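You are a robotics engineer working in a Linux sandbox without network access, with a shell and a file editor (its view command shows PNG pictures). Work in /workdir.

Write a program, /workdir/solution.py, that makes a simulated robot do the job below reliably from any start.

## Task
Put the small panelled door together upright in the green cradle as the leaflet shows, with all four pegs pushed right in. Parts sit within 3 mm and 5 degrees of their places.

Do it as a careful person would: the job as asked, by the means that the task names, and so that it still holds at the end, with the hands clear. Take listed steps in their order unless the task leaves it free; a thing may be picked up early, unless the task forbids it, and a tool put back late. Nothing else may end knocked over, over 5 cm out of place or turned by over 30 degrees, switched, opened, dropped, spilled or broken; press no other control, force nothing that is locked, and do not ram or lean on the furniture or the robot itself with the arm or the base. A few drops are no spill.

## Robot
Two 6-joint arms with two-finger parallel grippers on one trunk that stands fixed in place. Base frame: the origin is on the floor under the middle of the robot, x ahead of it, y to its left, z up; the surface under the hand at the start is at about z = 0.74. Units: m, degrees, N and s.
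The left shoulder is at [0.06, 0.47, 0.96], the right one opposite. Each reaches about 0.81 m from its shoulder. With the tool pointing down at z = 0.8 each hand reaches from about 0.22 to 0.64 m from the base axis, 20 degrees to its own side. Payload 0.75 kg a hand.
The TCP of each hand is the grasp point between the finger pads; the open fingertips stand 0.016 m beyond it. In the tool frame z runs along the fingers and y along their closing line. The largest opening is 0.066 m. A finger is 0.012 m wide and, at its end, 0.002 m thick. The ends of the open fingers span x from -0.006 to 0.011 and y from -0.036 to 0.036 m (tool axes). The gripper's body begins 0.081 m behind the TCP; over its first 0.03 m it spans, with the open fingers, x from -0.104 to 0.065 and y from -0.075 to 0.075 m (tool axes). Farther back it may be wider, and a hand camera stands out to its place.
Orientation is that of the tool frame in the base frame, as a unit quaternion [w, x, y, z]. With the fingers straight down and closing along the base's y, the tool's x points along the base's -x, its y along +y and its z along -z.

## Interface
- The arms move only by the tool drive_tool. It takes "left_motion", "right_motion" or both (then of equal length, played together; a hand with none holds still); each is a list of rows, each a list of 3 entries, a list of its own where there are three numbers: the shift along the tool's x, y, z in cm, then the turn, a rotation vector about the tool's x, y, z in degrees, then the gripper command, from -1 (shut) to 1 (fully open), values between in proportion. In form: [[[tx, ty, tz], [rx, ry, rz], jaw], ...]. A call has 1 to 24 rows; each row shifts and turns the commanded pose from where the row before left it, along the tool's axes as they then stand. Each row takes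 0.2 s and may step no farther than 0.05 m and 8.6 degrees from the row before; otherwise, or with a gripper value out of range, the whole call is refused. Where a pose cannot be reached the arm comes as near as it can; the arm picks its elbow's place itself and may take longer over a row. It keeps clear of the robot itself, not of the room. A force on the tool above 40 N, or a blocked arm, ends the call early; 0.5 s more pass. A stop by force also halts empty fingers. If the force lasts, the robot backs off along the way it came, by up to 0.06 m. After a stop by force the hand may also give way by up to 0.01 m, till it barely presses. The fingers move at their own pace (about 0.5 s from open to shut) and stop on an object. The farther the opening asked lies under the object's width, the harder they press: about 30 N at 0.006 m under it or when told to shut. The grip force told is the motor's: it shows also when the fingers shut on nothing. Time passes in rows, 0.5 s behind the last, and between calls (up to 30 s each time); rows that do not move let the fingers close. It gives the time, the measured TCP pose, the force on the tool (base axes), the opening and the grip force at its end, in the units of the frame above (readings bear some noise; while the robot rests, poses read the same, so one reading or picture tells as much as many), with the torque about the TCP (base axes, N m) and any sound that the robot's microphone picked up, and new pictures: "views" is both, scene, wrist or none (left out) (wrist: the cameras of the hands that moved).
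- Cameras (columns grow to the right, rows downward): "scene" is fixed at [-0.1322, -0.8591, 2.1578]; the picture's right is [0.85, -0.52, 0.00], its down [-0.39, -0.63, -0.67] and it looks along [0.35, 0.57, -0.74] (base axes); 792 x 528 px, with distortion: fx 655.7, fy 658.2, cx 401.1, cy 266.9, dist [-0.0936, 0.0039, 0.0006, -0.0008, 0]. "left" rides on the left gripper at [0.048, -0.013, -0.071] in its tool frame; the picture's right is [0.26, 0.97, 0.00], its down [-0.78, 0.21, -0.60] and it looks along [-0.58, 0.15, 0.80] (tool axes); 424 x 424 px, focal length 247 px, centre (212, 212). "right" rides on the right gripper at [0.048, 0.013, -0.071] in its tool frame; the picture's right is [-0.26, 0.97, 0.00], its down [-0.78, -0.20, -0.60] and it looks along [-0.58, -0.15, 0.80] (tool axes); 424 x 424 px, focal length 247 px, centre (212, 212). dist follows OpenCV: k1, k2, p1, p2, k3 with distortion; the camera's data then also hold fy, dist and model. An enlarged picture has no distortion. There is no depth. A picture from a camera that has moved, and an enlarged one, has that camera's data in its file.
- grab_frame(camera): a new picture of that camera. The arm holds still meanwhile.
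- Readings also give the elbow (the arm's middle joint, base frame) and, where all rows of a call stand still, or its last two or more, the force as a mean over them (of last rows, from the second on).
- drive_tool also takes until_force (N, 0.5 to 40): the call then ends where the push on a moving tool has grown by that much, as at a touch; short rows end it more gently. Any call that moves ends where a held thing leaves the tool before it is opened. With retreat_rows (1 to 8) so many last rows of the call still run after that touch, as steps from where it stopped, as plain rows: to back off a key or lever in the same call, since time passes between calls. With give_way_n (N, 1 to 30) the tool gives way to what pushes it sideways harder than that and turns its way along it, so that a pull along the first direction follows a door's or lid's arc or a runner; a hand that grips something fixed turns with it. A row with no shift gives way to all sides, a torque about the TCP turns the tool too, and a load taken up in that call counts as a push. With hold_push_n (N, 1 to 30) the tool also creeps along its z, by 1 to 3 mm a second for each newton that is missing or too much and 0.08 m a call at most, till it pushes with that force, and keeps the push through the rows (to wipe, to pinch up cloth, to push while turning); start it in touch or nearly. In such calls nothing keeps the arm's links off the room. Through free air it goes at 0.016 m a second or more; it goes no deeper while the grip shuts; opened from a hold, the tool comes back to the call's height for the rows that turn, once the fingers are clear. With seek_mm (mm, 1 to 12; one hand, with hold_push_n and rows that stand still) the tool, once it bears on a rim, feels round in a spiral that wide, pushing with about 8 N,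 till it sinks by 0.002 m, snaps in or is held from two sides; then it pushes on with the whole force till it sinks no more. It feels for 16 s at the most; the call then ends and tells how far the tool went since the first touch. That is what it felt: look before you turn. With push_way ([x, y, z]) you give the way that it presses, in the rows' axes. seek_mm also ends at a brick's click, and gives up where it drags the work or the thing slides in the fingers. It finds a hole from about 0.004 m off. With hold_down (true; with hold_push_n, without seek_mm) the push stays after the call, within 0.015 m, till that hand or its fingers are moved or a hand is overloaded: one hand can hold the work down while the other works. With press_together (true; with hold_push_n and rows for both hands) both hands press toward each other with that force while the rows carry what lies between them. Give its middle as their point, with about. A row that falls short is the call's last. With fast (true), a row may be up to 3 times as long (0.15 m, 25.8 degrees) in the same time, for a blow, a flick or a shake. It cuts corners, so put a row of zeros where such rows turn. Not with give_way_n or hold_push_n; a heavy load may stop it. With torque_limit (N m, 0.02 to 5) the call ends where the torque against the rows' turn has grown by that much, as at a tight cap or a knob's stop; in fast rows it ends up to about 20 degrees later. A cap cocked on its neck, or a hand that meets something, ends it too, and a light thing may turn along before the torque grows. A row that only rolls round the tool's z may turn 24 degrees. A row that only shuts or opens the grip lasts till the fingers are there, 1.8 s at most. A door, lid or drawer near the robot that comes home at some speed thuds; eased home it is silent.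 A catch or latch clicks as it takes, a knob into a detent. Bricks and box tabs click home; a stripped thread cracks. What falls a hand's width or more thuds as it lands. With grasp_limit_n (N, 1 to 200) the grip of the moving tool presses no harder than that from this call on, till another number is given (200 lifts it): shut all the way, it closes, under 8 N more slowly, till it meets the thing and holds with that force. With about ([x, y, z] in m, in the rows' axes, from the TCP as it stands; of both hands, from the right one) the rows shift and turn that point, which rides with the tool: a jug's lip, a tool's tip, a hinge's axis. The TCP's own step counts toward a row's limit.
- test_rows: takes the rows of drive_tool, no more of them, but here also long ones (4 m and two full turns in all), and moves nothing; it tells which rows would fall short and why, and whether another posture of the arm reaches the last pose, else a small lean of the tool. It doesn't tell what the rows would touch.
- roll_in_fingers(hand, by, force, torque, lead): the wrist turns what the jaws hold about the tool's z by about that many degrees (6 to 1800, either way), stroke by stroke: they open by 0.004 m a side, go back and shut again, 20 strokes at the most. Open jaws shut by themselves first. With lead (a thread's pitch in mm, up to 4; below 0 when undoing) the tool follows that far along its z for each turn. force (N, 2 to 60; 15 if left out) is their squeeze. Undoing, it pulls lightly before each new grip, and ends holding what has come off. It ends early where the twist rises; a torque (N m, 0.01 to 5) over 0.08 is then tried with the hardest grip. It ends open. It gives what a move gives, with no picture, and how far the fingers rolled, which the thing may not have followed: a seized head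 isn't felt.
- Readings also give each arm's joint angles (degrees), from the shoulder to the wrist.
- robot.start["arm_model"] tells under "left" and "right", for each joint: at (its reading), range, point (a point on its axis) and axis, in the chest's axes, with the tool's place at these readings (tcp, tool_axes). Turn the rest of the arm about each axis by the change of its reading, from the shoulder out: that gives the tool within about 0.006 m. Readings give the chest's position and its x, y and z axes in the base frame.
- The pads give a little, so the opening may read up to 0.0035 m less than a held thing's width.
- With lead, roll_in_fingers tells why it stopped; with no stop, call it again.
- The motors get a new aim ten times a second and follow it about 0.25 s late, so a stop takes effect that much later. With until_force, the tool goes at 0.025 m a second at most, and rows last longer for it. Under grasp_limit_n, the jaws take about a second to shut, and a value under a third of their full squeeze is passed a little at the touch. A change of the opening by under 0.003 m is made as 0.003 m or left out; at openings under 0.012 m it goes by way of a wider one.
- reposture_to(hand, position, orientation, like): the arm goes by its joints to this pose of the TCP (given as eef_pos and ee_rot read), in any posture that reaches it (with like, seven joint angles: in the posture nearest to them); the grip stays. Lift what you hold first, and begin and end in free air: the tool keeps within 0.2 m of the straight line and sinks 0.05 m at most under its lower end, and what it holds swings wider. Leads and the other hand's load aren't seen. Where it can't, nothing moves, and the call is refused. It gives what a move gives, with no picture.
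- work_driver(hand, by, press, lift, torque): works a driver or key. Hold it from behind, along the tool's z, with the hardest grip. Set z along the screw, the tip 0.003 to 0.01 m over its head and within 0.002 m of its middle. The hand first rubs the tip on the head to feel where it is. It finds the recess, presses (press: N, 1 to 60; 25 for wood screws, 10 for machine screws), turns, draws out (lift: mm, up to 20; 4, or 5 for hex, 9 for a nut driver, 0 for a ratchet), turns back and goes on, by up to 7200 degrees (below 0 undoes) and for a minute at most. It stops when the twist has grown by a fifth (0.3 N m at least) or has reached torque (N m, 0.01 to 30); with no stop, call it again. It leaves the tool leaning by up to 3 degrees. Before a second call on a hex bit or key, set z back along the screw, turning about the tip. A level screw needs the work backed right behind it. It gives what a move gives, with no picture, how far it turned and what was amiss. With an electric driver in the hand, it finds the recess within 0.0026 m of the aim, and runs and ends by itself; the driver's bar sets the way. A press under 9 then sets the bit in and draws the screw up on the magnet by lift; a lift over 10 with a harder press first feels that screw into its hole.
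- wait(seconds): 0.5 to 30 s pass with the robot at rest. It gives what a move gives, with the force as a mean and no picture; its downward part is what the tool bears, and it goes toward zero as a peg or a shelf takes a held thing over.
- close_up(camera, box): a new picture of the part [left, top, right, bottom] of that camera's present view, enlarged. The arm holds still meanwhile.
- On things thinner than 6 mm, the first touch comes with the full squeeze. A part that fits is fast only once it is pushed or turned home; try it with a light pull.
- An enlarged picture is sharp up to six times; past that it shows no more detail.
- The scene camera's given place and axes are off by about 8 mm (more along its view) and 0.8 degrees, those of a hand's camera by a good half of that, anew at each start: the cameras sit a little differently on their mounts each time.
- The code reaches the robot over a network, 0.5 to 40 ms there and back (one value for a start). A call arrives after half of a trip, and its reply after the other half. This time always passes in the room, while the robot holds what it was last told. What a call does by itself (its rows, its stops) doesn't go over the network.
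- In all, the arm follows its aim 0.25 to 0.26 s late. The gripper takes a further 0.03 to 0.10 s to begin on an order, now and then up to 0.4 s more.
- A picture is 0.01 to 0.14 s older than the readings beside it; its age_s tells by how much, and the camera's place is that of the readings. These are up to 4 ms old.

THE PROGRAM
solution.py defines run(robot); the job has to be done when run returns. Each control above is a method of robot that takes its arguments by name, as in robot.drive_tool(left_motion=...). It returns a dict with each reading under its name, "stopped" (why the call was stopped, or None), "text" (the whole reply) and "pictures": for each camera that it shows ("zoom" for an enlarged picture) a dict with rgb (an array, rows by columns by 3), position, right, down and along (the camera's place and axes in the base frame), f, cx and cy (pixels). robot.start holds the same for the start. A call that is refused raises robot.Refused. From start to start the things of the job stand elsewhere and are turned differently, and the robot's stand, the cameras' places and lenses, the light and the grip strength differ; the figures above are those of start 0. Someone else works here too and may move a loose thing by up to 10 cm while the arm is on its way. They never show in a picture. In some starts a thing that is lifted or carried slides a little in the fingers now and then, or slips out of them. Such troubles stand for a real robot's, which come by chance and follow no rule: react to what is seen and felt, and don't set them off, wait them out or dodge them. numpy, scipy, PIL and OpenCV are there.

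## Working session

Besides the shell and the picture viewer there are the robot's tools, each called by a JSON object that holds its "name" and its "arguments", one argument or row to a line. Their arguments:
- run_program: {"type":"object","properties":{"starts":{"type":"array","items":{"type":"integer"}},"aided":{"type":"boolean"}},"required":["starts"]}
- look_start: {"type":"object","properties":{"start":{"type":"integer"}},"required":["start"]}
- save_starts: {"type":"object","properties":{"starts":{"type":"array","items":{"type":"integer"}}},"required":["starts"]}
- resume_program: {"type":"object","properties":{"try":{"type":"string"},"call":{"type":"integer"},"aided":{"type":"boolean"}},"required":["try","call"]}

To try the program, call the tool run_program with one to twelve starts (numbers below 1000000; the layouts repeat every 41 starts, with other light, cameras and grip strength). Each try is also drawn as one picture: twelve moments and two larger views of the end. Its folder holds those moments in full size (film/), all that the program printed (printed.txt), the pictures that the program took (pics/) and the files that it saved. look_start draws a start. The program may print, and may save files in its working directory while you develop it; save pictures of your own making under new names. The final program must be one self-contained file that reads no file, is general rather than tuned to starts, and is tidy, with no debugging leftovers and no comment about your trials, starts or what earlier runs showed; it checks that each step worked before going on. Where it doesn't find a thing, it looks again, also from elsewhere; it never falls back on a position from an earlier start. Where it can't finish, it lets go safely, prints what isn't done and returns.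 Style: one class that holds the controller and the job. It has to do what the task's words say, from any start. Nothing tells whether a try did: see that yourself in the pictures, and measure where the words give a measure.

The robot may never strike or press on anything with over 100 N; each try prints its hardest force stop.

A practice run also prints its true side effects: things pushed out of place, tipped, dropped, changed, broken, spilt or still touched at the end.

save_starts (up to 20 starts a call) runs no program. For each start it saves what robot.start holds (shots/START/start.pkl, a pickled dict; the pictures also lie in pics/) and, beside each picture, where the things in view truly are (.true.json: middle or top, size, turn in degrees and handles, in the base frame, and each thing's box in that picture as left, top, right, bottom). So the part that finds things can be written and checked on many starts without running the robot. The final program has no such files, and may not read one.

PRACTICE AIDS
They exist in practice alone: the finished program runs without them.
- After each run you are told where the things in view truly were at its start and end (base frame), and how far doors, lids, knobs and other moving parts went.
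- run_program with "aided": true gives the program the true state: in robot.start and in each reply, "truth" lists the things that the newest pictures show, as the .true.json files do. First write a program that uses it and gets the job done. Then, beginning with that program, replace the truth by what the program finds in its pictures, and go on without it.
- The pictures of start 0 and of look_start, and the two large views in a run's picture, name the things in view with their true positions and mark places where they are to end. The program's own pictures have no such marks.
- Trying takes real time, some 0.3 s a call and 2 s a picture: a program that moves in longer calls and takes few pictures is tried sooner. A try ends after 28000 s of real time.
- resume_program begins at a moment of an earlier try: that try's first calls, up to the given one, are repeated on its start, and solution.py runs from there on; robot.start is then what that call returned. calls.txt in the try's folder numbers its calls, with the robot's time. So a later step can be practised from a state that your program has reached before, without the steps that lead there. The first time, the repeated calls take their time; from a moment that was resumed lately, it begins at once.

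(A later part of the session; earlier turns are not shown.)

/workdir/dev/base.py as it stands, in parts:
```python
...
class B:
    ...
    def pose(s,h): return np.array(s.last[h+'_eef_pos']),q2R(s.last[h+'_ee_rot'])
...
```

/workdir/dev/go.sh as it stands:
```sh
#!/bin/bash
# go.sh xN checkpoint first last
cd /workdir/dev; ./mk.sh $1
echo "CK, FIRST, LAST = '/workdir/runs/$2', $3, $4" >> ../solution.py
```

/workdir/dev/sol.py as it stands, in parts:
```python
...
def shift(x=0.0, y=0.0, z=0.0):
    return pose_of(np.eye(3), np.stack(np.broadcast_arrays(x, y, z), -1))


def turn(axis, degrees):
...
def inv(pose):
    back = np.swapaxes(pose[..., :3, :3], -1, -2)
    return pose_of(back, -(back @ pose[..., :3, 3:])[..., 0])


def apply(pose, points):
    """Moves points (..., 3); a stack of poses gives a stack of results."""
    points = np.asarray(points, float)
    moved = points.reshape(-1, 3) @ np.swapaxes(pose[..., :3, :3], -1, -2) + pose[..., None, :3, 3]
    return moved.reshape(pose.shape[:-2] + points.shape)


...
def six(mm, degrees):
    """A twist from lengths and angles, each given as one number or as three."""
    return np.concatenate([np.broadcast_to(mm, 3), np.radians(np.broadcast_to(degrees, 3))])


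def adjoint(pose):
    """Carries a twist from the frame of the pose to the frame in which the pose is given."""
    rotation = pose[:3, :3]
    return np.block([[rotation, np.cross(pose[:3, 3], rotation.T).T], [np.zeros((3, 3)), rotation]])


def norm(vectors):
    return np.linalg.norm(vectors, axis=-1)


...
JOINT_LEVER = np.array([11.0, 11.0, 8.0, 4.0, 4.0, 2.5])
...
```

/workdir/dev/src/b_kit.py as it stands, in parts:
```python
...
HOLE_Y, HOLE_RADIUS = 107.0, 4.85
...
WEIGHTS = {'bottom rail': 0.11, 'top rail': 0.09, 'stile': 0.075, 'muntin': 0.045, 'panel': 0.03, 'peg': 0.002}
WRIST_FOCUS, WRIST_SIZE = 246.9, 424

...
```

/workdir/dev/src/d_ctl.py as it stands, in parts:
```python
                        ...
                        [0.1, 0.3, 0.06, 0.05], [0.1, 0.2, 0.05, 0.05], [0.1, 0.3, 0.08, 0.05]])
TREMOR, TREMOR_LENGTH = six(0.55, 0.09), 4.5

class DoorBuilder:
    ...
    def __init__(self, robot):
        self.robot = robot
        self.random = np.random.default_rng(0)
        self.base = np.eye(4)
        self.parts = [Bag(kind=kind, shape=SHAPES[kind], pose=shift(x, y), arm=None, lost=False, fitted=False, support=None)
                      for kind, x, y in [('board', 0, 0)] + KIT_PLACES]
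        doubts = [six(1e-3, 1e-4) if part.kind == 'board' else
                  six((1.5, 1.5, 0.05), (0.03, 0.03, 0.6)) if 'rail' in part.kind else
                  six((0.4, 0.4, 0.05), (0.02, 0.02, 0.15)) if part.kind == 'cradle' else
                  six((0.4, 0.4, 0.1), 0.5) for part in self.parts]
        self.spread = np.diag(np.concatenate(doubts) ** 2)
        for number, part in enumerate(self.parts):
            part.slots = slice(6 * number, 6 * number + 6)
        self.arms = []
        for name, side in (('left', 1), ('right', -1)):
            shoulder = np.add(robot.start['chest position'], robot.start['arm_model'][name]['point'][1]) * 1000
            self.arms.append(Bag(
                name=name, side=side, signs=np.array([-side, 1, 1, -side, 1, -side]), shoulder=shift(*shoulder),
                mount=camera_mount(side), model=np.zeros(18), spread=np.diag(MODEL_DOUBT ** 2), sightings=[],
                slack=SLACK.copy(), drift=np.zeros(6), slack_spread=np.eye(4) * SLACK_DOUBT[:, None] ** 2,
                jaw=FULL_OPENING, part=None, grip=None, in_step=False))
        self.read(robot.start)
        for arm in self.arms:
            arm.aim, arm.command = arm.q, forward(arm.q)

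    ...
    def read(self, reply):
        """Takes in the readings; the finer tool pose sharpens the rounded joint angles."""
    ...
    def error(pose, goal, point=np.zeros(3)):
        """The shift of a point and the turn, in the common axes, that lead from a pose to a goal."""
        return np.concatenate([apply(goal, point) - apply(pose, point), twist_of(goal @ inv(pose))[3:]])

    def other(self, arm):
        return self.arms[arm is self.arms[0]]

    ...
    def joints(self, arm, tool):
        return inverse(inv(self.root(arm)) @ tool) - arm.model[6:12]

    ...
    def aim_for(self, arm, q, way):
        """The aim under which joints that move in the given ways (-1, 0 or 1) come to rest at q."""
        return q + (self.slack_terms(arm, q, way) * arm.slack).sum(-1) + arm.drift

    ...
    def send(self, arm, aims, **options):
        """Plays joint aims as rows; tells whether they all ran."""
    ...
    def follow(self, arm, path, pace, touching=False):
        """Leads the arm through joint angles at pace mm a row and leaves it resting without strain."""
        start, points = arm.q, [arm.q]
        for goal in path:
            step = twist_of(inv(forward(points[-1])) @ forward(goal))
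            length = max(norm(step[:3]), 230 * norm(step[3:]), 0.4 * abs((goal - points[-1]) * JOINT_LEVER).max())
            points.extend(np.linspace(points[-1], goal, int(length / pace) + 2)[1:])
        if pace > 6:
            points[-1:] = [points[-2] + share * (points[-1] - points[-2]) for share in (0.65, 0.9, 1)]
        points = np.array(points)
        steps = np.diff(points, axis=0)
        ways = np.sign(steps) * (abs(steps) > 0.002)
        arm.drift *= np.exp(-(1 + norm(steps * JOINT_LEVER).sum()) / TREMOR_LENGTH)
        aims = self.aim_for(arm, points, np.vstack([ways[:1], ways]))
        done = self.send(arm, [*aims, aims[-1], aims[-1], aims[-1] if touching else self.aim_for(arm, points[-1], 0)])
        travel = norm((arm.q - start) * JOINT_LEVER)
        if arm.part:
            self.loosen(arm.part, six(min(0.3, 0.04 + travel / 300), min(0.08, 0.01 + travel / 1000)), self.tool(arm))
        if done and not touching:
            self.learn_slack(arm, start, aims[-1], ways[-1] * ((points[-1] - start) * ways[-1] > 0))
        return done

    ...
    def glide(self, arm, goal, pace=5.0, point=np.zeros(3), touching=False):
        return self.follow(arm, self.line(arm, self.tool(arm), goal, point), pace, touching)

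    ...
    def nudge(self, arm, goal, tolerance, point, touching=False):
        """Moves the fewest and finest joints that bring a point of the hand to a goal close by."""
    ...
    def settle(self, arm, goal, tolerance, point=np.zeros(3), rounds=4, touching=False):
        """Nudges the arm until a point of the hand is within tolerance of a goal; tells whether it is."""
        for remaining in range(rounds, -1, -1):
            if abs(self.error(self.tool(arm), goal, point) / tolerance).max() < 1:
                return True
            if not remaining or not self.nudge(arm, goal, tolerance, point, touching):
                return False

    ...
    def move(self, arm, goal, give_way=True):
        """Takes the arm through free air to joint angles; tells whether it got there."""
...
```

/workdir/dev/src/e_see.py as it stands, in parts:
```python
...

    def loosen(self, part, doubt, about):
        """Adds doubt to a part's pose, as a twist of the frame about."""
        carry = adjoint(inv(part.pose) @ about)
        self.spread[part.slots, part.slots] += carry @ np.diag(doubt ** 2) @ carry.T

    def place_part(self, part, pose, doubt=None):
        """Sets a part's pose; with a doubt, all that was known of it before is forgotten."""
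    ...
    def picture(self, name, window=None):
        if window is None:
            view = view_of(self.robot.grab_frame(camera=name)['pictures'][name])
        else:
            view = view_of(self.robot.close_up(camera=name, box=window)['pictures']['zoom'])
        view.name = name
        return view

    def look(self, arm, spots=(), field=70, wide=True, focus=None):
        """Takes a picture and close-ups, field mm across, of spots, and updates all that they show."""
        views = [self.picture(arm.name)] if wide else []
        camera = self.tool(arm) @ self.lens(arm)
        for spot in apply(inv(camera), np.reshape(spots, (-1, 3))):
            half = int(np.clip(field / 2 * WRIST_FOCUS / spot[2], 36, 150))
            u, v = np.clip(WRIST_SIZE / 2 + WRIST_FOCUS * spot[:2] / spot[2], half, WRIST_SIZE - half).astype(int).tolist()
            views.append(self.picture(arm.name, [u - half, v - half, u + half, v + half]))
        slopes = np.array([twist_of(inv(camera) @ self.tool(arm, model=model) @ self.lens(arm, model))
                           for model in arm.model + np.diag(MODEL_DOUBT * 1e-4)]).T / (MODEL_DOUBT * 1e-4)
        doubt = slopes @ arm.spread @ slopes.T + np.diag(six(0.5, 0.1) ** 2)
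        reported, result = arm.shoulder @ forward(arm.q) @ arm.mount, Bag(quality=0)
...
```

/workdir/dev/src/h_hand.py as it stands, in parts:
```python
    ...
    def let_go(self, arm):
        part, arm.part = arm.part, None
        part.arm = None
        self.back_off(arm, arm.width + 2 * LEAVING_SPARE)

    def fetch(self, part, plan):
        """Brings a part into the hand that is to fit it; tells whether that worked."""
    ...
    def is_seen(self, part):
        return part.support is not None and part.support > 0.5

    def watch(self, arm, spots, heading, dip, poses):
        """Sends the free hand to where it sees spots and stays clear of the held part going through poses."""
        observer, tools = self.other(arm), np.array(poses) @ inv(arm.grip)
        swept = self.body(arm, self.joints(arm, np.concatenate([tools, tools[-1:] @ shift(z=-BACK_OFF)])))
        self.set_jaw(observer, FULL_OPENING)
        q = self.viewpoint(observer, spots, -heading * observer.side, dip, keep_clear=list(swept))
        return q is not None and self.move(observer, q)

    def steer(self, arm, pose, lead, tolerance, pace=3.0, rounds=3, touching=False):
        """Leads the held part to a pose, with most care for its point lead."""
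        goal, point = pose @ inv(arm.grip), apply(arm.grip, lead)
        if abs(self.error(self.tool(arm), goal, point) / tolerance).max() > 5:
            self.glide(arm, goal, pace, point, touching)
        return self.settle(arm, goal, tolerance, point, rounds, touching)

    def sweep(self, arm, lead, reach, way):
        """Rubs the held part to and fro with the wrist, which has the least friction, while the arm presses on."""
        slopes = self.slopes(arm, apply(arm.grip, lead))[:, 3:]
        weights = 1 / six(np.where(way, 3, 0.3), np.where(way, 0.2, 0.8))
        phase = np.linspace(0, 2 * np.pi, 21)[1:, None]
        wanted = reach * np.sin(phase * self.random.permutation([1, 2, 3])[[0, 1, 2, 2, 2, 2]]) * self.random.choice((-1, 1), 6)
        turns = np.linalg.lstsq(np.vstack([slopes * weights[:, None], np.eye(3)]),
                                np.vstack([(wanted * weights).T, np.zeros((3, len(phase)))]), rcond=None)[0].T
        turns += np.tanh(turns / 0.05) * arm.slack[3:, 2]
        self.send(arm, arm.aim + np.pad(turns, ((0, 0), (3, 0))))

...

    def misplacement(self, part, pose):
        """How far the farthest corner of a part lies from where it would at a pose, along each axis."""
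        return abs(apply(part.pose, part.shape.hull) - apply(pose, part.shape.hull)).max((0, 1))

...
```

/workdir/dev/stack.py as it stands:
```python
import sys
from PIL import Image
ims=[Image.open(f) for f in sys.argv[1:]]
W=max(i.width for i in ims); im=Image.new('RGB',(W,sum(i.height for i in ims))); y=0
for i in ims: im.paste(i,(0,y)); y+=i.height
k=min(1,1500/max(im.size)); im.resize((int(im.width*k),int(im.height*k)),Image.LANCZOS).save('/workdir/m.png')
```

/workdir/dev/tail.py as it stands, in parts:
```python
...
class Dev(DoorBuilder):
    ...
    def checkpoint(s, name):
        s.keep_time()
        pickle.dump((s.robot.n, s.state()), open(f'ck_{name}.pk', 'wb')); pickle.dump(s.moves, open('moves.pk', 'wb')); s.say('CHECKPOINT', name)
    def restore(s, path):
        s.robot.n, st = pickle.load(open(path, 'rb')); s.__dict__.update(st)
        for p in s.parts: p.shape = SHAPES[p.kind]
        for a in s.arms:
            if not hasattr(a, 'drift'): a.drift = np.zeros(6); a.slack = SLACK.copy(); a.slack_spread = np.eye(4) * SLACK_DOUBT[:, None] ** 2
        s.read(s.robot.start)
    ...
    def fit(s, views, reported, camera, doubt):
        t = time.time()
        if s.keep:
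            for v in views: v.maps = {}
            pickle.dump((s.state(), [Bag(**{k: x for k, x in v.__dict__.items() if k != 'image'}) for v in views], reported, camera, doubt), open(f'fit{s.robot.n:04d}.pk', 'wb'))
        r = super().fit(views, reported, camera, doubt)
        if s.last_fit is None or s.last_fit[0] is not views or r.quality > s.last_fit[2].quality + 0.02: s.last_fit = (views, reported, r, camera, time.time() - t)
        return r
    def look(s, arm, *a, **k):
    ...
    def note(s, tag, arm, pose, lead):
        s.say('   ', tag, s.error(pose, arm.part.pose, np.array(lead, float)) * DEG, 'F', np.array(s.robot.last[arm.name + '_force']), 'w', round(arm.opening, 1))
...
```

```bash
cd /workdir/dev; python3 - <<'E'
def sub(path, a, b, n=1):
    s = open(path).read(); assert a in s, (path, a); open(path, 'w').write(s.replace(a, b, n))
sub('src/e_see.py', '''    def loosen(self, part, doubt, about):
        """Adds doubt to a part's pose, as a twist of the frame about."""
        carry = adjoint(inv(part.pose) @ about)
        self.spread[part.slots, part.slots] += carry @ np.diag(doubt ** 2) @ carry.T
''', '''    def loosen(self, parts, doubt, about):
        """Adds doubt to the poses of parts, as one twist of the frame about that they all share."""
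        carry = np.zeros((len(self.spread), 6))
        for part in parts:
            carry[part.slots] = adjoint(inv(part.pose) @ about)
        self.spread += carry @ np.diag(doubt ** 2) @ carry.T

    def allow_for_play(self):
        """After a touch, the cradle and all in it may have shifted."""
        door = [part for part in self.parts if part.fitted and not part.arm]
        self.loosen(door, six((0.6, 0.3, 0), (0, 0, 0.12)), door[0].pose)
        for part in door[1:]:
            self.loosen([part], PLAY[part.kind], part.pose)
        self.touched = False
''')
import re
for f in ('d_ctl', 'e_see', 'h_hand'):
    s = open(f'src/{f}.py').read()
    s = re.sub(r'self\.loosen\((arm\.part|part|focus), ', r'self.loosen([\1], ', s)
    open(f'src/{f}.py', 'w').write(s)
sub('src/e_see.py', '''        views = [self.picture(arm.name)] if wide else []
''', '''        if self.touched:
            self.allow_for_play()
        views = [self.picture(arm.name)] if wide else []
''')
sub('src/d_ctl.py', "lost=False, fitted=False, support=None)", "lost=False, fitted=kind == 'cradle', support=None)")
sub('src/d_ctl.py', "        self.base = np.eye(4)\n", "        self.base, self.touched = np.eye(4), False\n")
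sub('src/d_ctl.py', "        travel = norm((arm.q - start) * JOINT_LEVER)\n", "        travel = norm((arm.q - start) * JOINT_LEVER)\n        self.touched |= touching\n")
sub('src/d_ctl.py', "TREMOR, TREMOR_LENGTH", "SOFTNESS = np.array([1.33, 0.216, 0.25, 5.5, 1.55, 5.5])\nTREMOR, TREMOR_LENGTH")
sub('src/b_kit.py', "WRIST_FOCUS, WRIST_SIZE", """PLAY = {'bottom rail': six((0.25, 0.3, 0.03), (0.02, 0.1, 0.08)), 'top rail': six((0.7, 0.7, 0.3), (0.1, 0.3, 0.3)),
        'stile': six((0.25, 0.3, 0.05), (0.25, 0.25, 0.4)), 'muntin': six((0.2, 0.4, 0.05), (0.15, 0.2, 0.5)),
        'panel': six((0.3, 0.5, 0.05), (0.15, 0.2, 0.5)), 'peg': six(0.5, (1, 1, 0))}
WRIST_FOCUS, WRIST_SIZE""")
s = open('src/h_hand.py').read()
a = s.index('    def sweep(self'); b = s.index('    def misplacement')
s = s[:a] + '''    def sweep(self, arm, lead, reach, way, onward=0.0):
        """Rubs the held part to and fro with the wrist, which has the least friction, while the arm presses on."""
        slopes = self.slopes(arm, apply(arm.grip, lead))
        weights = 1 / six(np.where(way, 3, 0.3), np.where(way, 0.2, 0.8))
        phase = np.linspace(0, 2 * np.pi, 21)[1:, None]
        beats = self.random.permutation([1, 2, 3])[[0, 1, 2, 2, 2, 2]] if not onward else 3
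        wanted = reach * np.sin(phase * beats) * self.random.choice((-1, 1), 6)
        turns = np.linalg.lstsq(np.vstack([slopes[:, 3:] * weights[:, None], np.eye(3)]),
                                np.vstack([(wanted * weights).T, np.zeros((3, len(phase)))]), rcond=None)[0].T
        turns += np.tanh(turns / 0.05) * arm.slack[3:, 2]
        advance = np.linalg.solve(slopes, six(way, 0)) * onward * phase / phase[-1]
        self.send(arm, arm.aim + advance + np.pad(turns, ((0, 0), (3, 0))))

    def bear(self, arm, lead, force):
        """Presses the held part on with a force in N, then eases off where it has got to."""
        torque = np.degrees(force @ self.slopes(arm, apply(arm.grip, lead))[:3]) / 1000
        strained = self.aim_for(arm, arm.q, np.sign(torque)) + SOFTNESS * torque
        self.send(arm, [*np.linspace(arm.aim, strained, 9)[1:], strained, strained])
        self.note('bear', arm, self.last_rim, lead)
        self.send(arm, np.linspace(arm.aim, self.aim_for(arm, arm.q, 0), 5)[1:])
        self.touched = True

    def enter(self, arm, rim, lead, reach, way=(0, 0, -1), tries=3, guided=False, spots=None, care=(0.5, 0.5, 0.5)):
        """Presses the held part lightly where it would stand on a rim, and feels about until it sinks in.

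        The pose at the rim is given by a function. With spots, they are looked at before each new try.
        """
        way = np.array(way, float)
        tolerance = six(np.where(way, 1.2, care), 0.4)

        def depth():
            return (apply(arm.part.pose, lead) - apply(rim(), lead)) @ way

        for attempt in range(tries):
            if attempt and spots:
                self.steer(arm, shift(*-2.5 * way) @ rim(), lead, 2 * tolerance, rounds=1)
                self.inspect(arm, spots)
            if attempt or not guided:
                self.steer(arm, shift(*-2 * way) @ rim(), lead, tolerance, rounds=1 if guided else 3)
                self.note('hover', arm, rim(), lead)
            goal, point = shift(*3.5 * way) @ rim() @ inv(arm.grip), apply(arm.grip, lead)
            if depth() < -6 or guided and not attempt:
                self.glide(arm, goal, 2, point, True)
            else:
                self.nudge(arm, goal, tolerance, point, True)
            self.note('press', arm, rim(), lead)
            self.last_rim = rim()
            if 0.3 < depth() < 1.5:
                self.nudge(arm, shift(*way) @ goal, tolerance, point, True)
                self.note('press', arm, rim(), lead)
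            for growth in (0.7, 1, 1.5):
                if depth() < 1.5 and np.any(reach):
                    self.sweep(arm, lead, reach * growth, way)
                    self.note('sweep', arm, rim(), lead)
            if depth() >= 1.5:
                return True
        return False

''' + s[b:]
open('src/h_hand.py', 'w').write(s)
sub('tail.py', "        for a in s.arms:\n            if not hasattr(a, 'drift')", "        s.parts[1].fitted = True\n        for p in s.parts[2:]:\n            if abs(p.pose[0, 3]) < 15 and abs(p.pose[1, 3]) < 130 and not p.arm: p.fitted = True\n        for a in s.arms:\n            if not hasattr(a, 'drift')")
E
cat > src/i_job.py <<'E'

    # ------------------------------------------------------------ the joints of the door

    def level(self, pose, height):
        """An upright pose at a height, with the place and the heading of another."""
        return shift(pose[X, 3], pose[Y, 3], height) @ turn(Z, np.degrees(np.arctan2(-pose[X, Y], pose[Y, Y])))

    def inspect(self, arm, spots, field=70):
        """Lets both hands' cameras measure the held part against the others."""
        if arm.part.kind in ('panel', 'top rail'):
            self.look(arm, spots[:1], field)
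        return self.look(self.other(arm), spots, field, focus=arm.part) and self.is_seen(arm.part)

    def approach(self, arm, step, spots, heading, dip):
        """Brings the held part close to its joint in two stages, measuring it at each."""
        if not self.watch(arm, spots[:1] * 2 + spots, heading, dip, step.seat() @ np.array(step.way)):
            return False
        for way in step.way[:2]:
            self.steer(arm, step.seat() @ way, np.zeros(3), six(1.5, 0.5))
            if not self.inspect(arm, spots):
                return False
        return True

    def lower(self, arm, pose, spots, slack):
        """Takes the held part the rest of the way; tells whether it is seen to be within slack of there."""
        self.steer(arm, pose, np.zeros(3), six(np.where(abs(pose[:3, Z]) > 0.5, 0.8, 3), 1), 1.5, 2)
        self.note('lowered', arm, pose, np.zeros(3))
        self.touched = True
        return self.inspect(arm, spots) and (inv(pose) @ arm.part.pose)[Z, 3] < slack

    def fit_bottom_rail(self, arm, step, lift):
        side = self.other(arm).side
        spots = [(0, 120 * side, 50), (0, -110 * side, 50)]
        return (self.approach(arm, step, spots, 60, 35)
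                and self.enter(arm, step.at(0.5, 0, 9), np.zeros(3), six((0.8, 1.2, 0), (0, 0, 0.3)), spots=spots)
                and self.lower(arm, step.seat() @ shift(z=lift), spots, 8 - lift))

    def fit_stile(self, arm, step, lift):
        lead, out = np.zeros(3), step.side
        spots, reach = [(0, HOLE_Y * out, 80)], six((1.2, 0.3, 0), 0)
        return (self.approach(arm, step, spots, 65, 20)
                and self.enter(arm, step.at(-0.1, 1.8 * out, 44), lead, reach, spots=spots)
                and self.enter(arm, step.at(-0.6, 1.8 * out, 39), lead, reach, guided=True, spots=spots)
                and self.enter(arm, step.at(0.5, -0.7 * out, 9), lead, six((1.2, 1.2, 0), 0), guided=True, spots=spots)
                and self.lower(arm, step.seat() @ shift(z=lift), spots, 5))

    def fit_peg(self, arm, step, lift):
        spots, way = [apply(step.seat(), (0, 0, 26))], (1, 0, 0)
        return (self.approach(arm, step, spots, 65, 30)
                and self.enter(arm, step.at(0, 0, 17.5), np.zeros(3), six((0, 1, 1), 0), way, spots=spots)
                and self.enter(arm, step.at(0, 0, 11.5), np.zeros(3), six((0, 1, 1), 0), way, guided=True)
                and self.lower(arm, step.seat() @ shift(z=lift - 1.5), spots, 3))

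    def fit_muntin(self, arm, step, lift):
        spots = [(0, 0, 84)]
        return (self.approach(arm, step, spots, 55, 25)
                and self.enter(arm, step.at(0, 0, 8.4), np.zeros(3), six((1.2, 0, 0), 0), spots=spots)
                and self.settle(arm, step.seat() @ shift(z=3) @ inv(arm.grip), six((2, 0.4, 2), 0.6), apply(arm.grip, np.zeros(3)))
                and self.lower(arm, step.seat() @ shift(z=lift), spots, 3))

    def fit_dark_panel(self, arm, step, lift):
        out = np.array([0, step.side, 0])
        spots, corner = [(0, 70 * step.side, 84)], -22.35 * out
        if not (self.approach(arm, step, spots, 55, 25)
                and self.enter(arm, step.at(0, -20 * step.side, 9), np.zeros(3), six((1.2, 0, 0), (0, 0, 0.8)), spots=spots)):
            return False
        self.steer(arm, step.seat() @ step.way[2], corner, six(1.5, 1), 2)
        for _ in range(3):
            self.steer(arm, shift(*-4 * out) @ step.seat() @ step.way[3], corner, six((0.8, 2, 0.7), (1, 0.5, 1)), 2)
            self.note('lean', arm, step.seat() @ step.way[-1], corner)
            self.glide(arm, step.seat() @ step.way[3] @ inv(arm.grip), 1.5, touching=True)
            self.sweep(arm, -corner, six((1.2, 0, 0), 0), out, 7)
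            self.note('wriggled', arm, step.seat() @ step.way[-1], corner)
            self.inspect(arm, spots)
            self.note('seen', arm, step.seat() @ step.way[-1], corner)
            if self.error(step.seat() @ step.way[-1], arm.part.pose, corner)[:3] @ out > -4.5:
                self.steer(arm, step.seat() @ step.way[-1], corner, six((2, 0.5, 1), (0.8, 0.5, 1)), 1.5)
                self.note('final', arm, step.seat() @ step.way[-1], corner)
                return True
        return False

    def fit_light_panel(self, arm, step, lift):
        lead, spots = np.zeros(3), [(0, 20 * step.side, 215)]
        muntin = self.parts[6]

        def rim():
            return shift((muntin.pose @ shift(0, 10 * step.side, 137))[X, 3] - step.seat()[X, 3]) @ step.seat() @ shift(z=138)

        if not (self.approach(arm, step, spots, 60, 30)
                and self.enter(arm, lambda: rim() @ shift(z=8), lead, six(0, 0), tries=6, spots=spots, care=(1, 0.4, 0))
                and self.enter(arm, rim, lead, six(0, 0), tries=8, spots=spots, care=(0.35, 1, 0))):
            return False
        self.steer(arm, step.seat() @ shift(z=16), lead, six(1.5, 0.5), 3)
        self.note('down', arm, step.seat() @ shift(z=16), lead)
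        spots = [(0, 40 * step.side, 84)]
        return (self.watch(arm, spots, 55, 25, step.seat() @ np.array(step.way))
                and self.inspect(arm, spots)
                and self.enter(arm, step.at(0, 0, 9), lead, six((1.2, 0, 0), (0, 0, 1)), spots=spots)
                and self.lower(arm, step.seat() @ shift(z=lift), spots, 8 - lift))

    def fit_top_rail(self, arm, step, lift):
        side, end = self.other(arm).side, np.array([0, HOLE_Y, 0])
        spots = [(0, 100 * side, 246), (0, -100 * side, 246)]

        def slanted(y, z):
            return lambda: step.seat() @ shift(0, y, 36 + z) @ turn(X, 3.5)

        if not (self.approach(arm, step, spots, 70, 25)
                and self.enter(arm, slanted(3, 7.6), -end, six(0, 0), tries=8, spots=spots, care=(0.3, 1.5, 0))):
            return False
        self.steer(arm, slanted(3, -1)(), -end, six((1.5, 1, 1), 0.5))
        self.steer(arm, slanted(-1.8, -2.5)(), end, six((1, 1, 1), 0.5))
        self.note('shifted', arm, slanted(-1.8, -2.5)(), end)
        self.inspect(arm, spots)
        if not self.enter(arm, slanted(-1.8, -5.4), end, six(0, 0), tries=8, spots=spots, care=(0.3, 1, 0)):
            return False
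        self.steer(arm, step.seat() @ shift(z=11), np.zeros(3), six(1, 0.4), 2)
        self.note('level', arm, step.seat() @ shift(z=11), np.zeros(3))
        self.inspect(arm, spots)
        self.checkpoint('above')
        return (self.enter(arm, step.at(0, 0, 7), np.zeros(3), six((1.5, 0, 0), (0, 0, 0.5)), tries=2)
                and self.lower(arm, step.seat() @ shift(z=lift), spots, 3))

    def steps(self):
        cradle, rail, top, outer_stile, inner_stile, muntin = self.parts[1:7]
        stiles, pegs = {-1: outer_stile, 1: inner_stile}, iter(self.parts[:10:-1])
        dark, light = {-1: self.parts[7], 1: self.parts[10]}, {-1: self.parts[8], 1: self.parts[9]}

        def step(part, fit, seat, way, releases=(0,), width=None, side=0):
            return Bag(part=part, fit=fit, seat=seat, way=way, releases=releases, width=width, side=side,
                       at=lambda x, y, z: lambda: seat() @ shift(x, y, z))

        def on_rail(y, z):
            return self.level(rail.pose @ shift(y=y), z)

        def along(part, y, z):
            """Where a point of a part lies along the bottom rail."""
            return apply(inv(rail.pose) @ part.pose, (0, y, z))[Y]

        def across_stiles():
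            right, left = (apply(stiles[side].pose, (0, 0, 205)) for side in (-1, 1))
            return shift(*(left + right)[:2] / 2, 210) @ turn(Z, np.degrees(np.arctan2(right[X] - left[X], left[Y] - right[Y])))

        def down(*heights):
            return [shift(z=height) for height in heights]

        def peg(side, height):
            return step(next(pegs), self.fit_peg, lambda: stiles[side].pose @ shift(9, 0, height) @ turn(Y, -90),
                        down(32, 24, 0), (0, 2, 4), side=side)

        yield step(rail, self.fit_bottom_rail, lambda: self.level(cradle.pose, 36), [shift(-5, 0, 50), shift(-2.5, 0, 13), shift()], (0, 2, 4, 6))
        for side in (-1, 1):
            yield step(stiles[side], self.fit_stile, lambda: on_rail(HOLE_Y * side, 36),
                       [shift(0, 2 * side, 58), shift(0, 2 * side, 48), shift()], (0, 3), side=side)
        for side in (-1, 1):
            yield peg(side, 22)
        yield step(muntin, self.fit_muntin, lambda: on_rail((along(stiles[1], 0, 40) + along(stiles[-1], 0, 40)) / 2, 71.6), down(24, 14, 0), (0, 2))
        for side in (-1, 1):
            lean = shift(y=-22.35 * side) @ turn(X, 8.5 * side) @ shift(y=22.35 * side)
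            yield step(dark[side], self.fit_dark_panel, lambda: on_rail(along(stiles[side], -31.6 * side, 40), 71),
                       [shift(0, -20 * side, 24), shift(0, -20 * side, 14), shift(0, -20 * side, 0.8), shift(0, -9 * side, 0.8) @ lean, shift(z=0.5) @ lean], width=44.7, side=side)
        for side in (-1, 1):
            yield step(light[side], self.fit_light_panel,
                       lambda: on_rail((along(muntin, 6 * side, 140) + along(dark[side], -22.35 * side, 140)) / 2, 71),
                       down(160, 152, 70, 0), (4, 5, 6, 7), 44.7, side)
        yield step(top, self.fit_top_rail, across_stiles, [shift(0, 3, 58) @ turn(X, 3.5), shift(0, 3, 49) @ turn(X, 3.5), shift()], (0, 3))
        for side in (-1, 1):
            yield peg(side, 192)

    def do(self, step):
        part = step.part
        plan = self.plan(part, step)
        if plan is None or not self.fetch(part, plan):
            return False
        arm = part.arm
        if not self.move(arm, self.joints(arm, step.seat() @ step.way[0] @ inv(arm.grip))) or not step.fit(arm, step, plan.lift):
            return False
        self.let_go(arm)
        part.fitted = self.touched = True
        self.place_part(part, step.seat(), PLAY[part.kind])
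        return self.look(self.other(arm), [part.pose[:3, 3]], focus=part)
E
./go.sh x5 017_start0/ck_5.pk 6 10
```

```text
1444 sol.py
```

{"name": "resume_program", "arguments": {
  "try": "017_start0",
  "call": 289,
  "aided": true
}}

```text
start 0: the program ran to its end; ended at 1048 s after 144 calls; force stops 0; side effects: none; picture: runs/019_start0/film.png
truly, at the start (base frame, m): wide bottom rail middle [0.42, 0.02, 0.781], turned -90.0 degrees; narrow top rail middle [0.355, 0.02, 0.777], turned -90.0 degrees; oak stile middle [0.56, 0.37, 0.864], turned -90.0 degrees; oak stile middle [0.56, 0.295, 0.864], turned -90.0 degrees; oak muntin middle [0.56, 0.225, 0.832], turned -90.0 degrees; walnut panel middle [0.49, -0.205, 0.833], turned -90.0 degrees; maple panel middle [0.49, -0.295, 0.833], turned -90.0 degrees; maple panel middle [0.57, -0.205, 0.833], turned -90.0 degrees; walnut panel middle [0.57, -0.295, 0.833], turned -90.0 degrees; walnut peg middle [0.43, 0.355, 0.775], turned -90.0 degrees; walnut peg middle [0.43, 0.305, 0.775], turned -90.0 degrees; walnut peg middle [0.43, 0.255, 0.775], turned -90.0 degrees; walnut peg middle [0.43, 0.205, 0.775], turned -90.0 degrees; door cradle middle [0.52, 0.02, 0.797], turned -90.0 degrees; panelled door kit board middle [0.47, 0.02, 0.767], turned -90.0 degrees
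truly, at the end (base frame, m): wide bottom rail middle [0.521, 0.02, 0.817], turned -90.0 degrees; narrow top rail middle [0.355, 0.02, 0.777], turned -90.0 degrees; oak stile middle [0.52, -0.088, 0.9], turned -90.0 degrees; oak stile middle [0.521, 0.127, 0.9], turned -90.0 degrees; oak muntin middle [0.521, 0.02, 0.904], turned -90.0 degrees; walnut panel middle [0.514, -0.046, 0.904], turned -90.0 degrees; maple panel middle [0.49, -0.295, 0.833], turned -90.0 degrees; maple panel middle [0.57, -0.205, 0.833], turned -90.0 degrees; walnut panel middle [0.521, 0.095, 0.904], turned -90.0 degrees; walnut peg middle [0.43, 0.355, 0.775], turned -90.0 degrees; walnut peg middle [0.43, 0.305, 0.775], turned -90.0 degrees; walnut peg middle [0.513, 0.127, 0.817], turned -109.0 degrees; walnut peg middle [0.512, -0.087, 0.817], turned 89.0 degrees; door cradle middle [0.521, 0.02, 0.797], turned -90.0 degrees; panelled door kit board middle [0.47, 0.02, 0.767], turned -90.0 degrees; panelled door leaflet middle [0.817, 0.009, 0.873], turned -88.0 degrees
0.99 [-0.01 -0.01  0.01 -0.02 -0.04 -0.18] sd [0.19 0.28 0.09 0.15 0.13 0.17]
[378 t=927 r=195] take right panel True support 0.98989898989899 opening 6.0 [-0.51 -0.   -0.14  0.   -0.18 -0.  ]
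[386 t=956 r=221] look left True q=0.85 dt=1.4 cam [ 0.08  0.15  0.08 -0.   -0.01 -0.02] weak {} 
        focus 1.0 [-0.99  0.09 -0.17 -0.    0.16  0.02] sd [1.   0.65 0.37 0.32 0.58 0.79]
[392 t=970 r=234] take left panel True support 1.0 opening 44.0 [-0.53 -0.   -0.16  0.   -0.05  0.  ]
[406 t=1008 r=265] look left True q=0.94 dt=1.8 cam [ 0.04 -0.25 -0.05  0.03  0.01  0.  ] weak {}
[408 t=1008 r=267] look right True q=0.89 dt=2.4 cam [ 0.3   0.48  0.27  0.05 -0.01  0.02] weak {'panel7': 0.52} 
        focus 0.98 [ 0.35  0.32  0.08  0.04 -0.05 -0.15] sd [0.44 0.44 0.13 0.2  0.25 0.29]
[411 t=1012 r=271] look left True q=0.88 dt=1.1 cam [ 0.34 -0.4  -0.12  0.06 -0.   -0.07] weak {}
[413 t=1012 r=272] look right True q=0.88 dt=1.3 cam [ 0.29  0.37  0.16  0.04 -0.01  0.01] weak {'panel7': 0.49} 
        focus 0.96 [-0.15 -0.11 -0.08 -0.07  0.04 -0.02] sd [0.35 0.35 0.13 0.16 0.2  0.22]
[416 t=1018 r=277]     hover [-0.8  -0.4   1.59  0.07  0.3  -0.09] F [ 0.7 -1.6  0.1] w 44.0
[417 t=1020 r=279]     press [ 0.59  0.4  -2.1   0.25 -0.18 -0.1 ] F [ 0.3 -0.8  1.6] w 44.0
[419 t=1028 r=288]     lean [  0.39 -12.38  -0.39   0.19  -0.13  -0.19] F [ 1.2 -2.3 -0.5] w 44.0
[421 t=1034 r=298]     wriggled [-0.47 -1.06  0.3  -0.04  0.05  0.04] F [ 2.6 -3.9 -0.5] w 44.0
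[423 t=1034 r=299] look left True q=0.90 dt=1.1 cam [ 0.2  -0.5  -0.36  0.02  0.05 -0.08] weak {}
[425 t=1034 r=300] look right True q=0.85 dt=1.5 cam [ 0.33  0.47 -0.24  0.03 -0.02  0.01] weak {} 
        focus 0.89 [ 0.4  -0.03  0.02 -0.03 -0.1   0.05] sd [0.37 0.37 0.17 0.15 0.19 0.2 ]
[425 t=1034 r=300]     seen [ 0.07 -1.06 -0.28 -0.06 -0.05  0.14] F [ 2.6 -3.9 -0.5] w 44.0
[426 t=1036 r=303]     final [ 0.34 -0.21  0.38  0.23 -0.16  0.11] F [ 0.8 -0.7 -0.2] w 44.0
[430 t=1042 r=311] look right True q=0.88 dt=1.5 cam [ 0.3   0.25 -0.18 -0.01  0.   -0.04] weak {} 
        focus 0.96 [ 0.25 -0.4   0.    0.01  0.02  0.09] sd [0.42 0.48 0.07 0.18 0.21 0.64]
[430 t=1042 r=311] STEP 7 True panel true [  1.  75. 145.] yaw -90.0 tilt 90 est-true [-0.41  0.1  -1.05] rot [0.01 0.02 0.08]
[431 t=1044 r=312] CHECKPOINT 7
[431 t=1044 r=314] NO PLAN panel
[431 t=1044 r=314] STEP 8 False panel true [ -30. -315.   74.] yaw -90.0 tilt 90 est-true [-0.03 -0.25 -1.  ] rot [ 0.09  0.21 -0.11]
[432 t=1047 r=315] CHECKPOINT fail
```

```bash
cd /workdir; cat runs/019_start0/printed.txt | cut -c1-220 | head -52; ls runs/019_start0
```

```text
[289 t=727 r=1] plan panel cost 6.3 lift 0.0 dt=0.9 [('right', np.float64(44.7), array([  3.,   0., 143.]), array([ 0.97,  0.  , -0.26]))] None
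[295 t=747 r=12] look right True q=0.84 dt=0.9 cam [ 0.58 -0.12 -0.35  0.1   0.01 -0.07] weak {} 
        focus 0.98 [-0.02  0.03 -0.03 -0.02  0.02 -0.04] sd [0.2  0.2  0.07 0.1  0.1  0.22]
[300 t=758 r=17] take right panel True support 0.984375 opening 44.0 [-0.03  0.    0.11 -0.   -0.06 -0.  ]
[317 t=801 r=50] look right True q=0.93 dt=2.0 cam [-0.17 -0.08 -0.1   0.02 -0.06 -0.05] weak {}
[319 t=801 r=52] look left True q=0.86 dt=2.5 cam [-0.08  0.16 -0.64  0.07  0.02 -0.02] weak {'panel9': 0.0} 
        focus 0.71 [ 0.24  0.15 -0.24  0.07  0.05 -0.51] sd [0.21 0.33 0.31 0.17 0.13 0.34]
[322 t=805 r=56] look right True q=0.94 dt=1.4 cam [ 0.16  0.    0.06  0.03 -0.04 -0.02] weak {}
[324 t=805 r=58] look left True q=0.86 dt=1.9 cam [-0.1   0.11 -0.52  0.04  0.03 -0.01] weak {'panel9': 0.0} 
        focus 0.84 [ 0.01  0.02  0.23  0.05 -0.08 -0.03] sd [0.15 0.24 0.19 0.13 0.09 0.24]
[327 t=812 r=64]     hover [-1.32 -2.48 -0.85 -0.27  0.45 -0.42] F [-0.7 -2.  -2. ] w 44.0
[328 t=814 r=67]     press [ 0.21 -1.19 -1.57 -0.23  0.03 -0.18] F [-1.2 -2.2  1.8] w 44.0
[335 t=830 r=91]     lean [ 0.8  13.    1.58  0.24 -0.25  0.23] F [ 0.1 -2.   1.1] w 44.0
[337 t=836 r=101]     wriggled [-1.76  5.   -0.02  0.59  0.14  0.16] F [ 1.6  6.6 -2.4] w 44.0
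[339 t=836 r=104] look right True q=0.78 dt=3.2 cam [ 1.41  0.26  0.66  0.   -0.6   0.23] weak {'stile4': 0.36}
[341 t=836 r=108] look left True q=0.84 dt=3.8 cam [-0.15  0.36 -0.58  0.08 -0.04  0.02] weak {'stile4': 0.53} 
        focus 0.77 [ 0.31 -0.1   0.04  0.01  0.01 -0.13] sd [0.17 0.26 0.26 0.13 0.1  0.2 ]
[341 t=836 r=108]     seen [-1.94  5.6  -0.3   0.56  0.12 -0.08] F [ 1.6  6.6 -2.4] w 44.0
[344 t=845 r=117]     lean [-1.28 12.96 -0.28  0.31  0.23  0.27] F [-1.1 -1.6  0.2] w 44.0
[346 t=852 r=126]     wriggled [-1.63  4.11  2.07  0.25 -0.08  0.19] F [ 3.6  8.4 -2.3] w 44.0
[348 t=852 r=129] look right True q=0.79 dt=3.5 cam [ 1.26 -0.12 -0.12  0.03 -0.27  0.03] weak {'stile4': 0.29}
[350 t=852 r=135] look left True q=0.87 dt=5.5 cam [-0.12  0.44 -0.28  0.08  0.   -0.02] weak {'stile4': 0.42, 'panel9': 0.5} 
        focus 0.97 [ 1.7   0.71  0.01  0.34 -0.61  1.11] sd [1.89 2.37 2.37 1.01 0.95 0.71]
[350 t=852 r=135]     seen [-0.35  4.44  2.12  0.59 -0.66  1.16] F [ 3.6  8.4 -2.3] w 44.0
[354 t=864 r=147]     final [-2.47  3.15 -0.39  0.11  0.09  0.29] F [ 1.   2.7 -1.2] w 44.0
[358 t=869 r=155] look left True q=0.89 dt=2.9 cam [-0.35 -0.31 -0.42 -0.03  0.06 -0.02] weak {'panel9': 0.0} 
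        focus 0.9 [ 6.15  3.96  0.    2.3  -3.24  3.57] sd [1.3  2.12 3.   1.57 1.11 0.6 ]
[358 t=869 r=155] STEP 6 True panel true [ -6. -66. 145.] yaw -90.0 tilt 95 est-true [ 8.76 -9.43 -1.23] rot [ 2.3  -3.24  3.57]
[359 t=872 r=157] CHECKPOINT 6
[359 t=872 r=160] plan panel cost 11.4 lift 0.0 dt=2.8 [('right', np.float64(6.5), array([  0., -10.,  65.]), array([ 0.  ,  0.97, -0.26])), ('left', np.float64(44.7), array([  3.,   0., 143.]), array([ 0.97,  0.  , -0.2
[371 t=913 r=187] look right True q=0.84 dt=1.2 cam [ 0.49  0.4   0.36  0.23 -0.08  0.01] weak {'bottom rail2': 0.31, 'stile4': 0.49} 
        focus 0.99 [-0.01 -0.01  0.01 -0.02 -0.04 -0.18] sd [0.19 0.28 0.09 0.15 0.13 0.17]
[378 t=927 r=195] take right panel True support 0.98989898989899 opening 6.0 [-0.51 -0.   -0.14  0.   -0.18 -0.  ]
[386 t=956 r=221] look left True q=0.85 dt=1.4 cam [ 0.08  0.15  0.08 -0.   -0.01 -0.02] weak {} 
        focus 1.0 [-0.99  0.09 -0.17 -0.    0.16  0.02] sd [1.   0.65 0.37 0.32 0.58 0.79]
[392 t=970 r=234] take left panel True support 1.0 opening 44.0 [-0.53 -0.   -0.16  0.   -0.05  0.  ]
[406 t=1008 r=265] look left True q=0.94 dt=1.8 cam [ 0.04 -0.25 -0.05  0.03  0.01  0.  ] weak {}
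[408 t=1008 r=267] look right True q=0.89 dt=2.4 cam [ 0.3   0.48  0.27  0.05 -0.01  0.02] weak {'panel7': 0.52} 
        focus 0.98 [ 0.35  0.32  0.08  0.04 -0.05 -0.15] sd [0.44 0.44 0.13 0.2  0.25 0.29]
[411 t=1012 r=271] look left True q=0.88 dt=1.1 cam [ 0.34 -0.4  -0.12  0.06 -0.   -0.07] weak {}
[413 t=1012 r=272] look right True q=0.88 dt=1.3 cam [ 0.29  0.37  0.16  0.04 -0.01  0.01] weak {'panel7': 0.49} 
        focus 0.96 [-0.15 -0.11 -0.08 -0.07  0.04 -0.02] sd [0.35 0.35 0.13 0.16 0.2  0.22]
[416 t=1018 r=277]     hover [-0.8  -0.4   1.59  0.07  0.3  -0.09] F [ 0.7 -1.6  0.1] w 44.0
[417 t=1020 r=279]     press [ 0.59  0.4  -2.1   0.25 -0.18 -0.1 ] F [ 0.3 -0.8  1.6] w 44.0
[419 t=1028 r=288]     lean [  0.39 -12.38  -0.39   0.19  -0.13  -0.19] F [ 1.2 -2.3 -0.5] w 44.0
[421 t=1034 r=298]     wriggled [-0.47 -1.06  0.3  -0.04  0.05  0.04] F [ 2.6 -3.9 -0.5] w 44.0
[423 t=1034 r=299] look left True q=0.90 dt=1.1 cam [ 0.2  -0.5  -0.36  0.02  0.05 -0.08] weak {}
[425 t=1034 r=300] look right True q=0.85 dt=1.5 cam [ 0.33  0.47 -0.24  0.03 -0.02  0.01] weak {} 
        focus 0.89 [ 0.4  -0.03  0.02 -0.03 -0.1   0.05] sd [0.37 0.37 0.17 0.15 0.19 0.2 ]
[425 t=1034 r=300]     seen [ 0.07 -1.06 -0.28 -0.06 -0.05  0.14] F [ 2.6 -3.9 -0.5] w 44.0
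[426 t=1036 r=303]     final [ 0.34 -0.21  0.38  0.23 -0.16  0.11] F [ 0.8 -0.7 -0.2] w 44.0
[430 t=1042 r=311] look right True q=0.88 dt=1.5 cam [ 0.3   0.25 -0.18 -0.01  0.   -0.04] weak {} 
L0295.jpg
L0317.jpg
L0319.jpg
L0322.jpg
L0324.jpg
L0339.jpg
L0341.jpg
L0348.jpg
L0350.jpg
L0358.jpg
L0371.jpg
L0386.jpg
L0406.jpg
L0408.jpg
L0411.jpg
L0413.jpg
L0423.jpg
L0425.jpg
L0430.jpg
calls.txt
ck_6.pk
ck_7.pk
ck_fail.pk
film
film.png
moves.pk
pics
printed.txt
solution.py
```

```bash
cd /workdir; python3 dev/stack.py runs/019_start0/L0339.jpg runs/019_start0/L0341.jpg; python3 - <<'E'
import pickle, numpy as np
np.set_printoptions(precision=2, suppress=True, linewidth=200)
for m in pickle.load(open('/workdir/runs/019_start0/moves.pk','rb'))[:48]:
    name, start, aim, q, way, noise, load, pred = m
    if load: print(name[0], q.round(1), way.astype(int), 'dq', np.clip(q-start,-9,9), 'sur', (aim-pred)*(way!=0))
E
```

```text
r [  61.1   19.2  112.5 -100.2   57.   -43.8] [ 1  1 -1  1  1 -1] dq [ 9.    0.96 -9.    9.    5.83 -9.  ] sur [ 0.04  0.08 -0.19  0.07  0.25  0.17]
r [ 64.7  31.9  82.2 -86.6  58.  -65.2] [ 1  1 -1  1  1 -1] dq [ 3.58  9.   -9.    9.    0.92 -9.  ] sur [-0.11  0.23 -0.3   0.04 -0.1   0.18]
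r [ 61.   35.7  77.6 -87.6  54.6 -66.4] [-1  1 -1 -1 -1 -1] dq [-3.72  3.77 -4.58 -0.92 -3.34 -1.21] sur [ 0.13  0.1  -0.32  0.27  0.13  0.01]
r [ 61.2  36.   77.  -87.4  54.6 -66.5] [ 1  1 -1  1  0  0] dq [ 0.22  0.36 -0.55  0.13 -0.1  -0.12] sur [-0.11 -0.19  0.34  0.09  0.    0.  ]
r [ 61.1  35.6  77.3 -87.4  54.9 -66.4] [-1 -1  1  1  1  1] dq [-0.1  -0.38  0.37 -0.02  0.26  0.1 ] sur [ 0.01  0.22 -0.09  0.13 -0.1  -0.02]
r [ 61.1  35.7  77.3 -86.8  54.6 -66.6] [ 0  1  0  1 -1  1] dq [ 0.02  0.17 -0.01  0.64 -0.28 -0.18] sur [-0.    0.01  0.   -0.56  0.14  0.24]
r [ 60.9  36.2  78.7 -89.2  54.4 -63.8] [-1  1  1 -1 -1  1] dq [-0.16  0.46  1.36 -2.4  -0.2   2.82] sur [ 0.04  0.06  0.04 -0.12 -0.07 -0.01]
r [ 60.9  36.4  78.7 -89.3  54.5 -63.5] [ 0  1  0 -1 -1  1] dq [-0.    0.23  0.03 -0.19  0.09  0.28] sur [ 0.    0.14 -0.    0.1  -0.21 -0.08]
r [ 60.9  36.4  78.9 -89.7  54.  -63.2] [ 0  0  1 -1 -1  1] dq [-0.01 -0.02  0.17 -0.39 -0.51  0.32] sur [0.   0.   0.14 0.18 0.2  0.01]
r [ 60.9  36.6  79.  -88.9  54.5 -63.6] [ 0  1  0  1  1 -1] dq [ 0.02  0.22  0.07  0.81  0.56 -0.41] sur [-0.   -0.14 -0.   -0.49 -0.35  0.25]
r [ 61.   37.3  79.1 -90.3  54.4 -61.9] [ 0  1  0 -1 -1  1] dq [ 0.04  0.45  0.11 -0.62 -0.08  1.08] sur [-0.    0.22 -0.    0.35 -0.1  -0.33]
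r [ 61.   37.3  79.3 -90.4  54.5 -61.7] [ 0  0  1 -1 -1  1] dq [-0.02 -0.02  0.24 -0.1   0.11  0.18] sur [ 0.    0.    0.27 -0.18 -0.24  0.32]
r [ 61.   37.5  79.5 -90.8  54.2 -61.5] [ 0  1  0  1 -1  0] dq [ 0.02  0.21  0.22 -0.42 -0.31  0.22] sur [-0.   -0.07 -0.    0.47  0.08 -0.  ]
r [ 62.1  40.7  72.6 -86.9  57.6 -74.5] [ 1  1 -1  1  1 -1] dq [ 1.13  3.2  -6.99  3.86  3.38 -9.  ] sur [ 0.05  0.21 -0.03 -0.12 -0.07  0.33]
r [ 62.1  40.7  72.8 -87.4  57.2 -73.8] [ 0  0  1 -1 -1  1] dq [-0.    0.01  0.23 -0.5  -0.32  0.68] sur [ 0.   -0.    0.12  0.2   0.02 -0.06]
r [ 62.1  40.6  73.  -87.5  57.1 -73.6] [ 0  0  1  1  0 -1] dq [-0.02 -0.08  0.19 -0.1  -0.11  0.21] sur [ 0.    0.   -0.08  0.28  0.   -0.25]
r [ 62.1  40.6  73.1 -87.6  57.2 -73.5] [ 0  0  1  1  0 -1] dq [-0.   -0.04  0.08 -0.04  0.09  0.05] sur [ 0.    0.    0.01  0.21 -0.   -0.16]
r [ 62.1  40.2  74.2 -88.   56.7 -72.7] [ 1  1 -1  1  0 -1] dq [ 0.39  1.23 -1.91  0.15  0.08 -0.92] sur [-0.17 -0.11 -0.14  0.11 -0.   -0.16]
r [ 62.   40.2  73.9 -87.5  56.7 -73.1] [-1  0 -1  1  0 -1] dq [-0.13 -0.02 -0.24  0.51 -0.07 -0.4 ] sur [-0.03  0.   -0.15 -0.24  0.   -0.05]
r [ 62.   40.2  73.7 -87.3  56.7 -73.4] [ 0  1 -1  0  1 -1] dq [ 0.01  0.01 -0.22  0.12  0.01 -0.31] sur [-0.    0.19 -0.32 -0.    0.21 -0.14]
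r [ 61.7  39.3  75.2 -87.2  57.2 -73.1] [-1  1 -1  1  1 -1] dq [ 0.03  0.7  -1.25  1.28  0.69 -1.1 ] sur [-0.21 -0.17  0.22  0.16  0.15 -0.4 ]
r [ 61.8  39.2  75.3 -87.1  57.6 -73. ] [-1  0  0  1  1 -1] dq [ 0.12 -0.05  0.07  0.12  0.35  0.07] sur [-0.26  0.   -0.    0.06  0.06 -0.54]
r [ 61.8  39.2  75.3 -86.9  57.4 -73.4] [-1  0  0  1  0 -1] dq [-0.01 -0.02 -0.    0.18 -0.21 -0.4 ] sur [-0.26  0.    0.   -0.12  0.   -0.1 ]
r [ 61.8  39.2  75.3 -86.9  57.3 -73.5] [-1  0  0 -1  0 -1] dq [-0.   -0.01 -0.01  0.01 -0.03 -0.1 ] sur [-0.32  0.    0.   -0.13  0.   -0.16]
```

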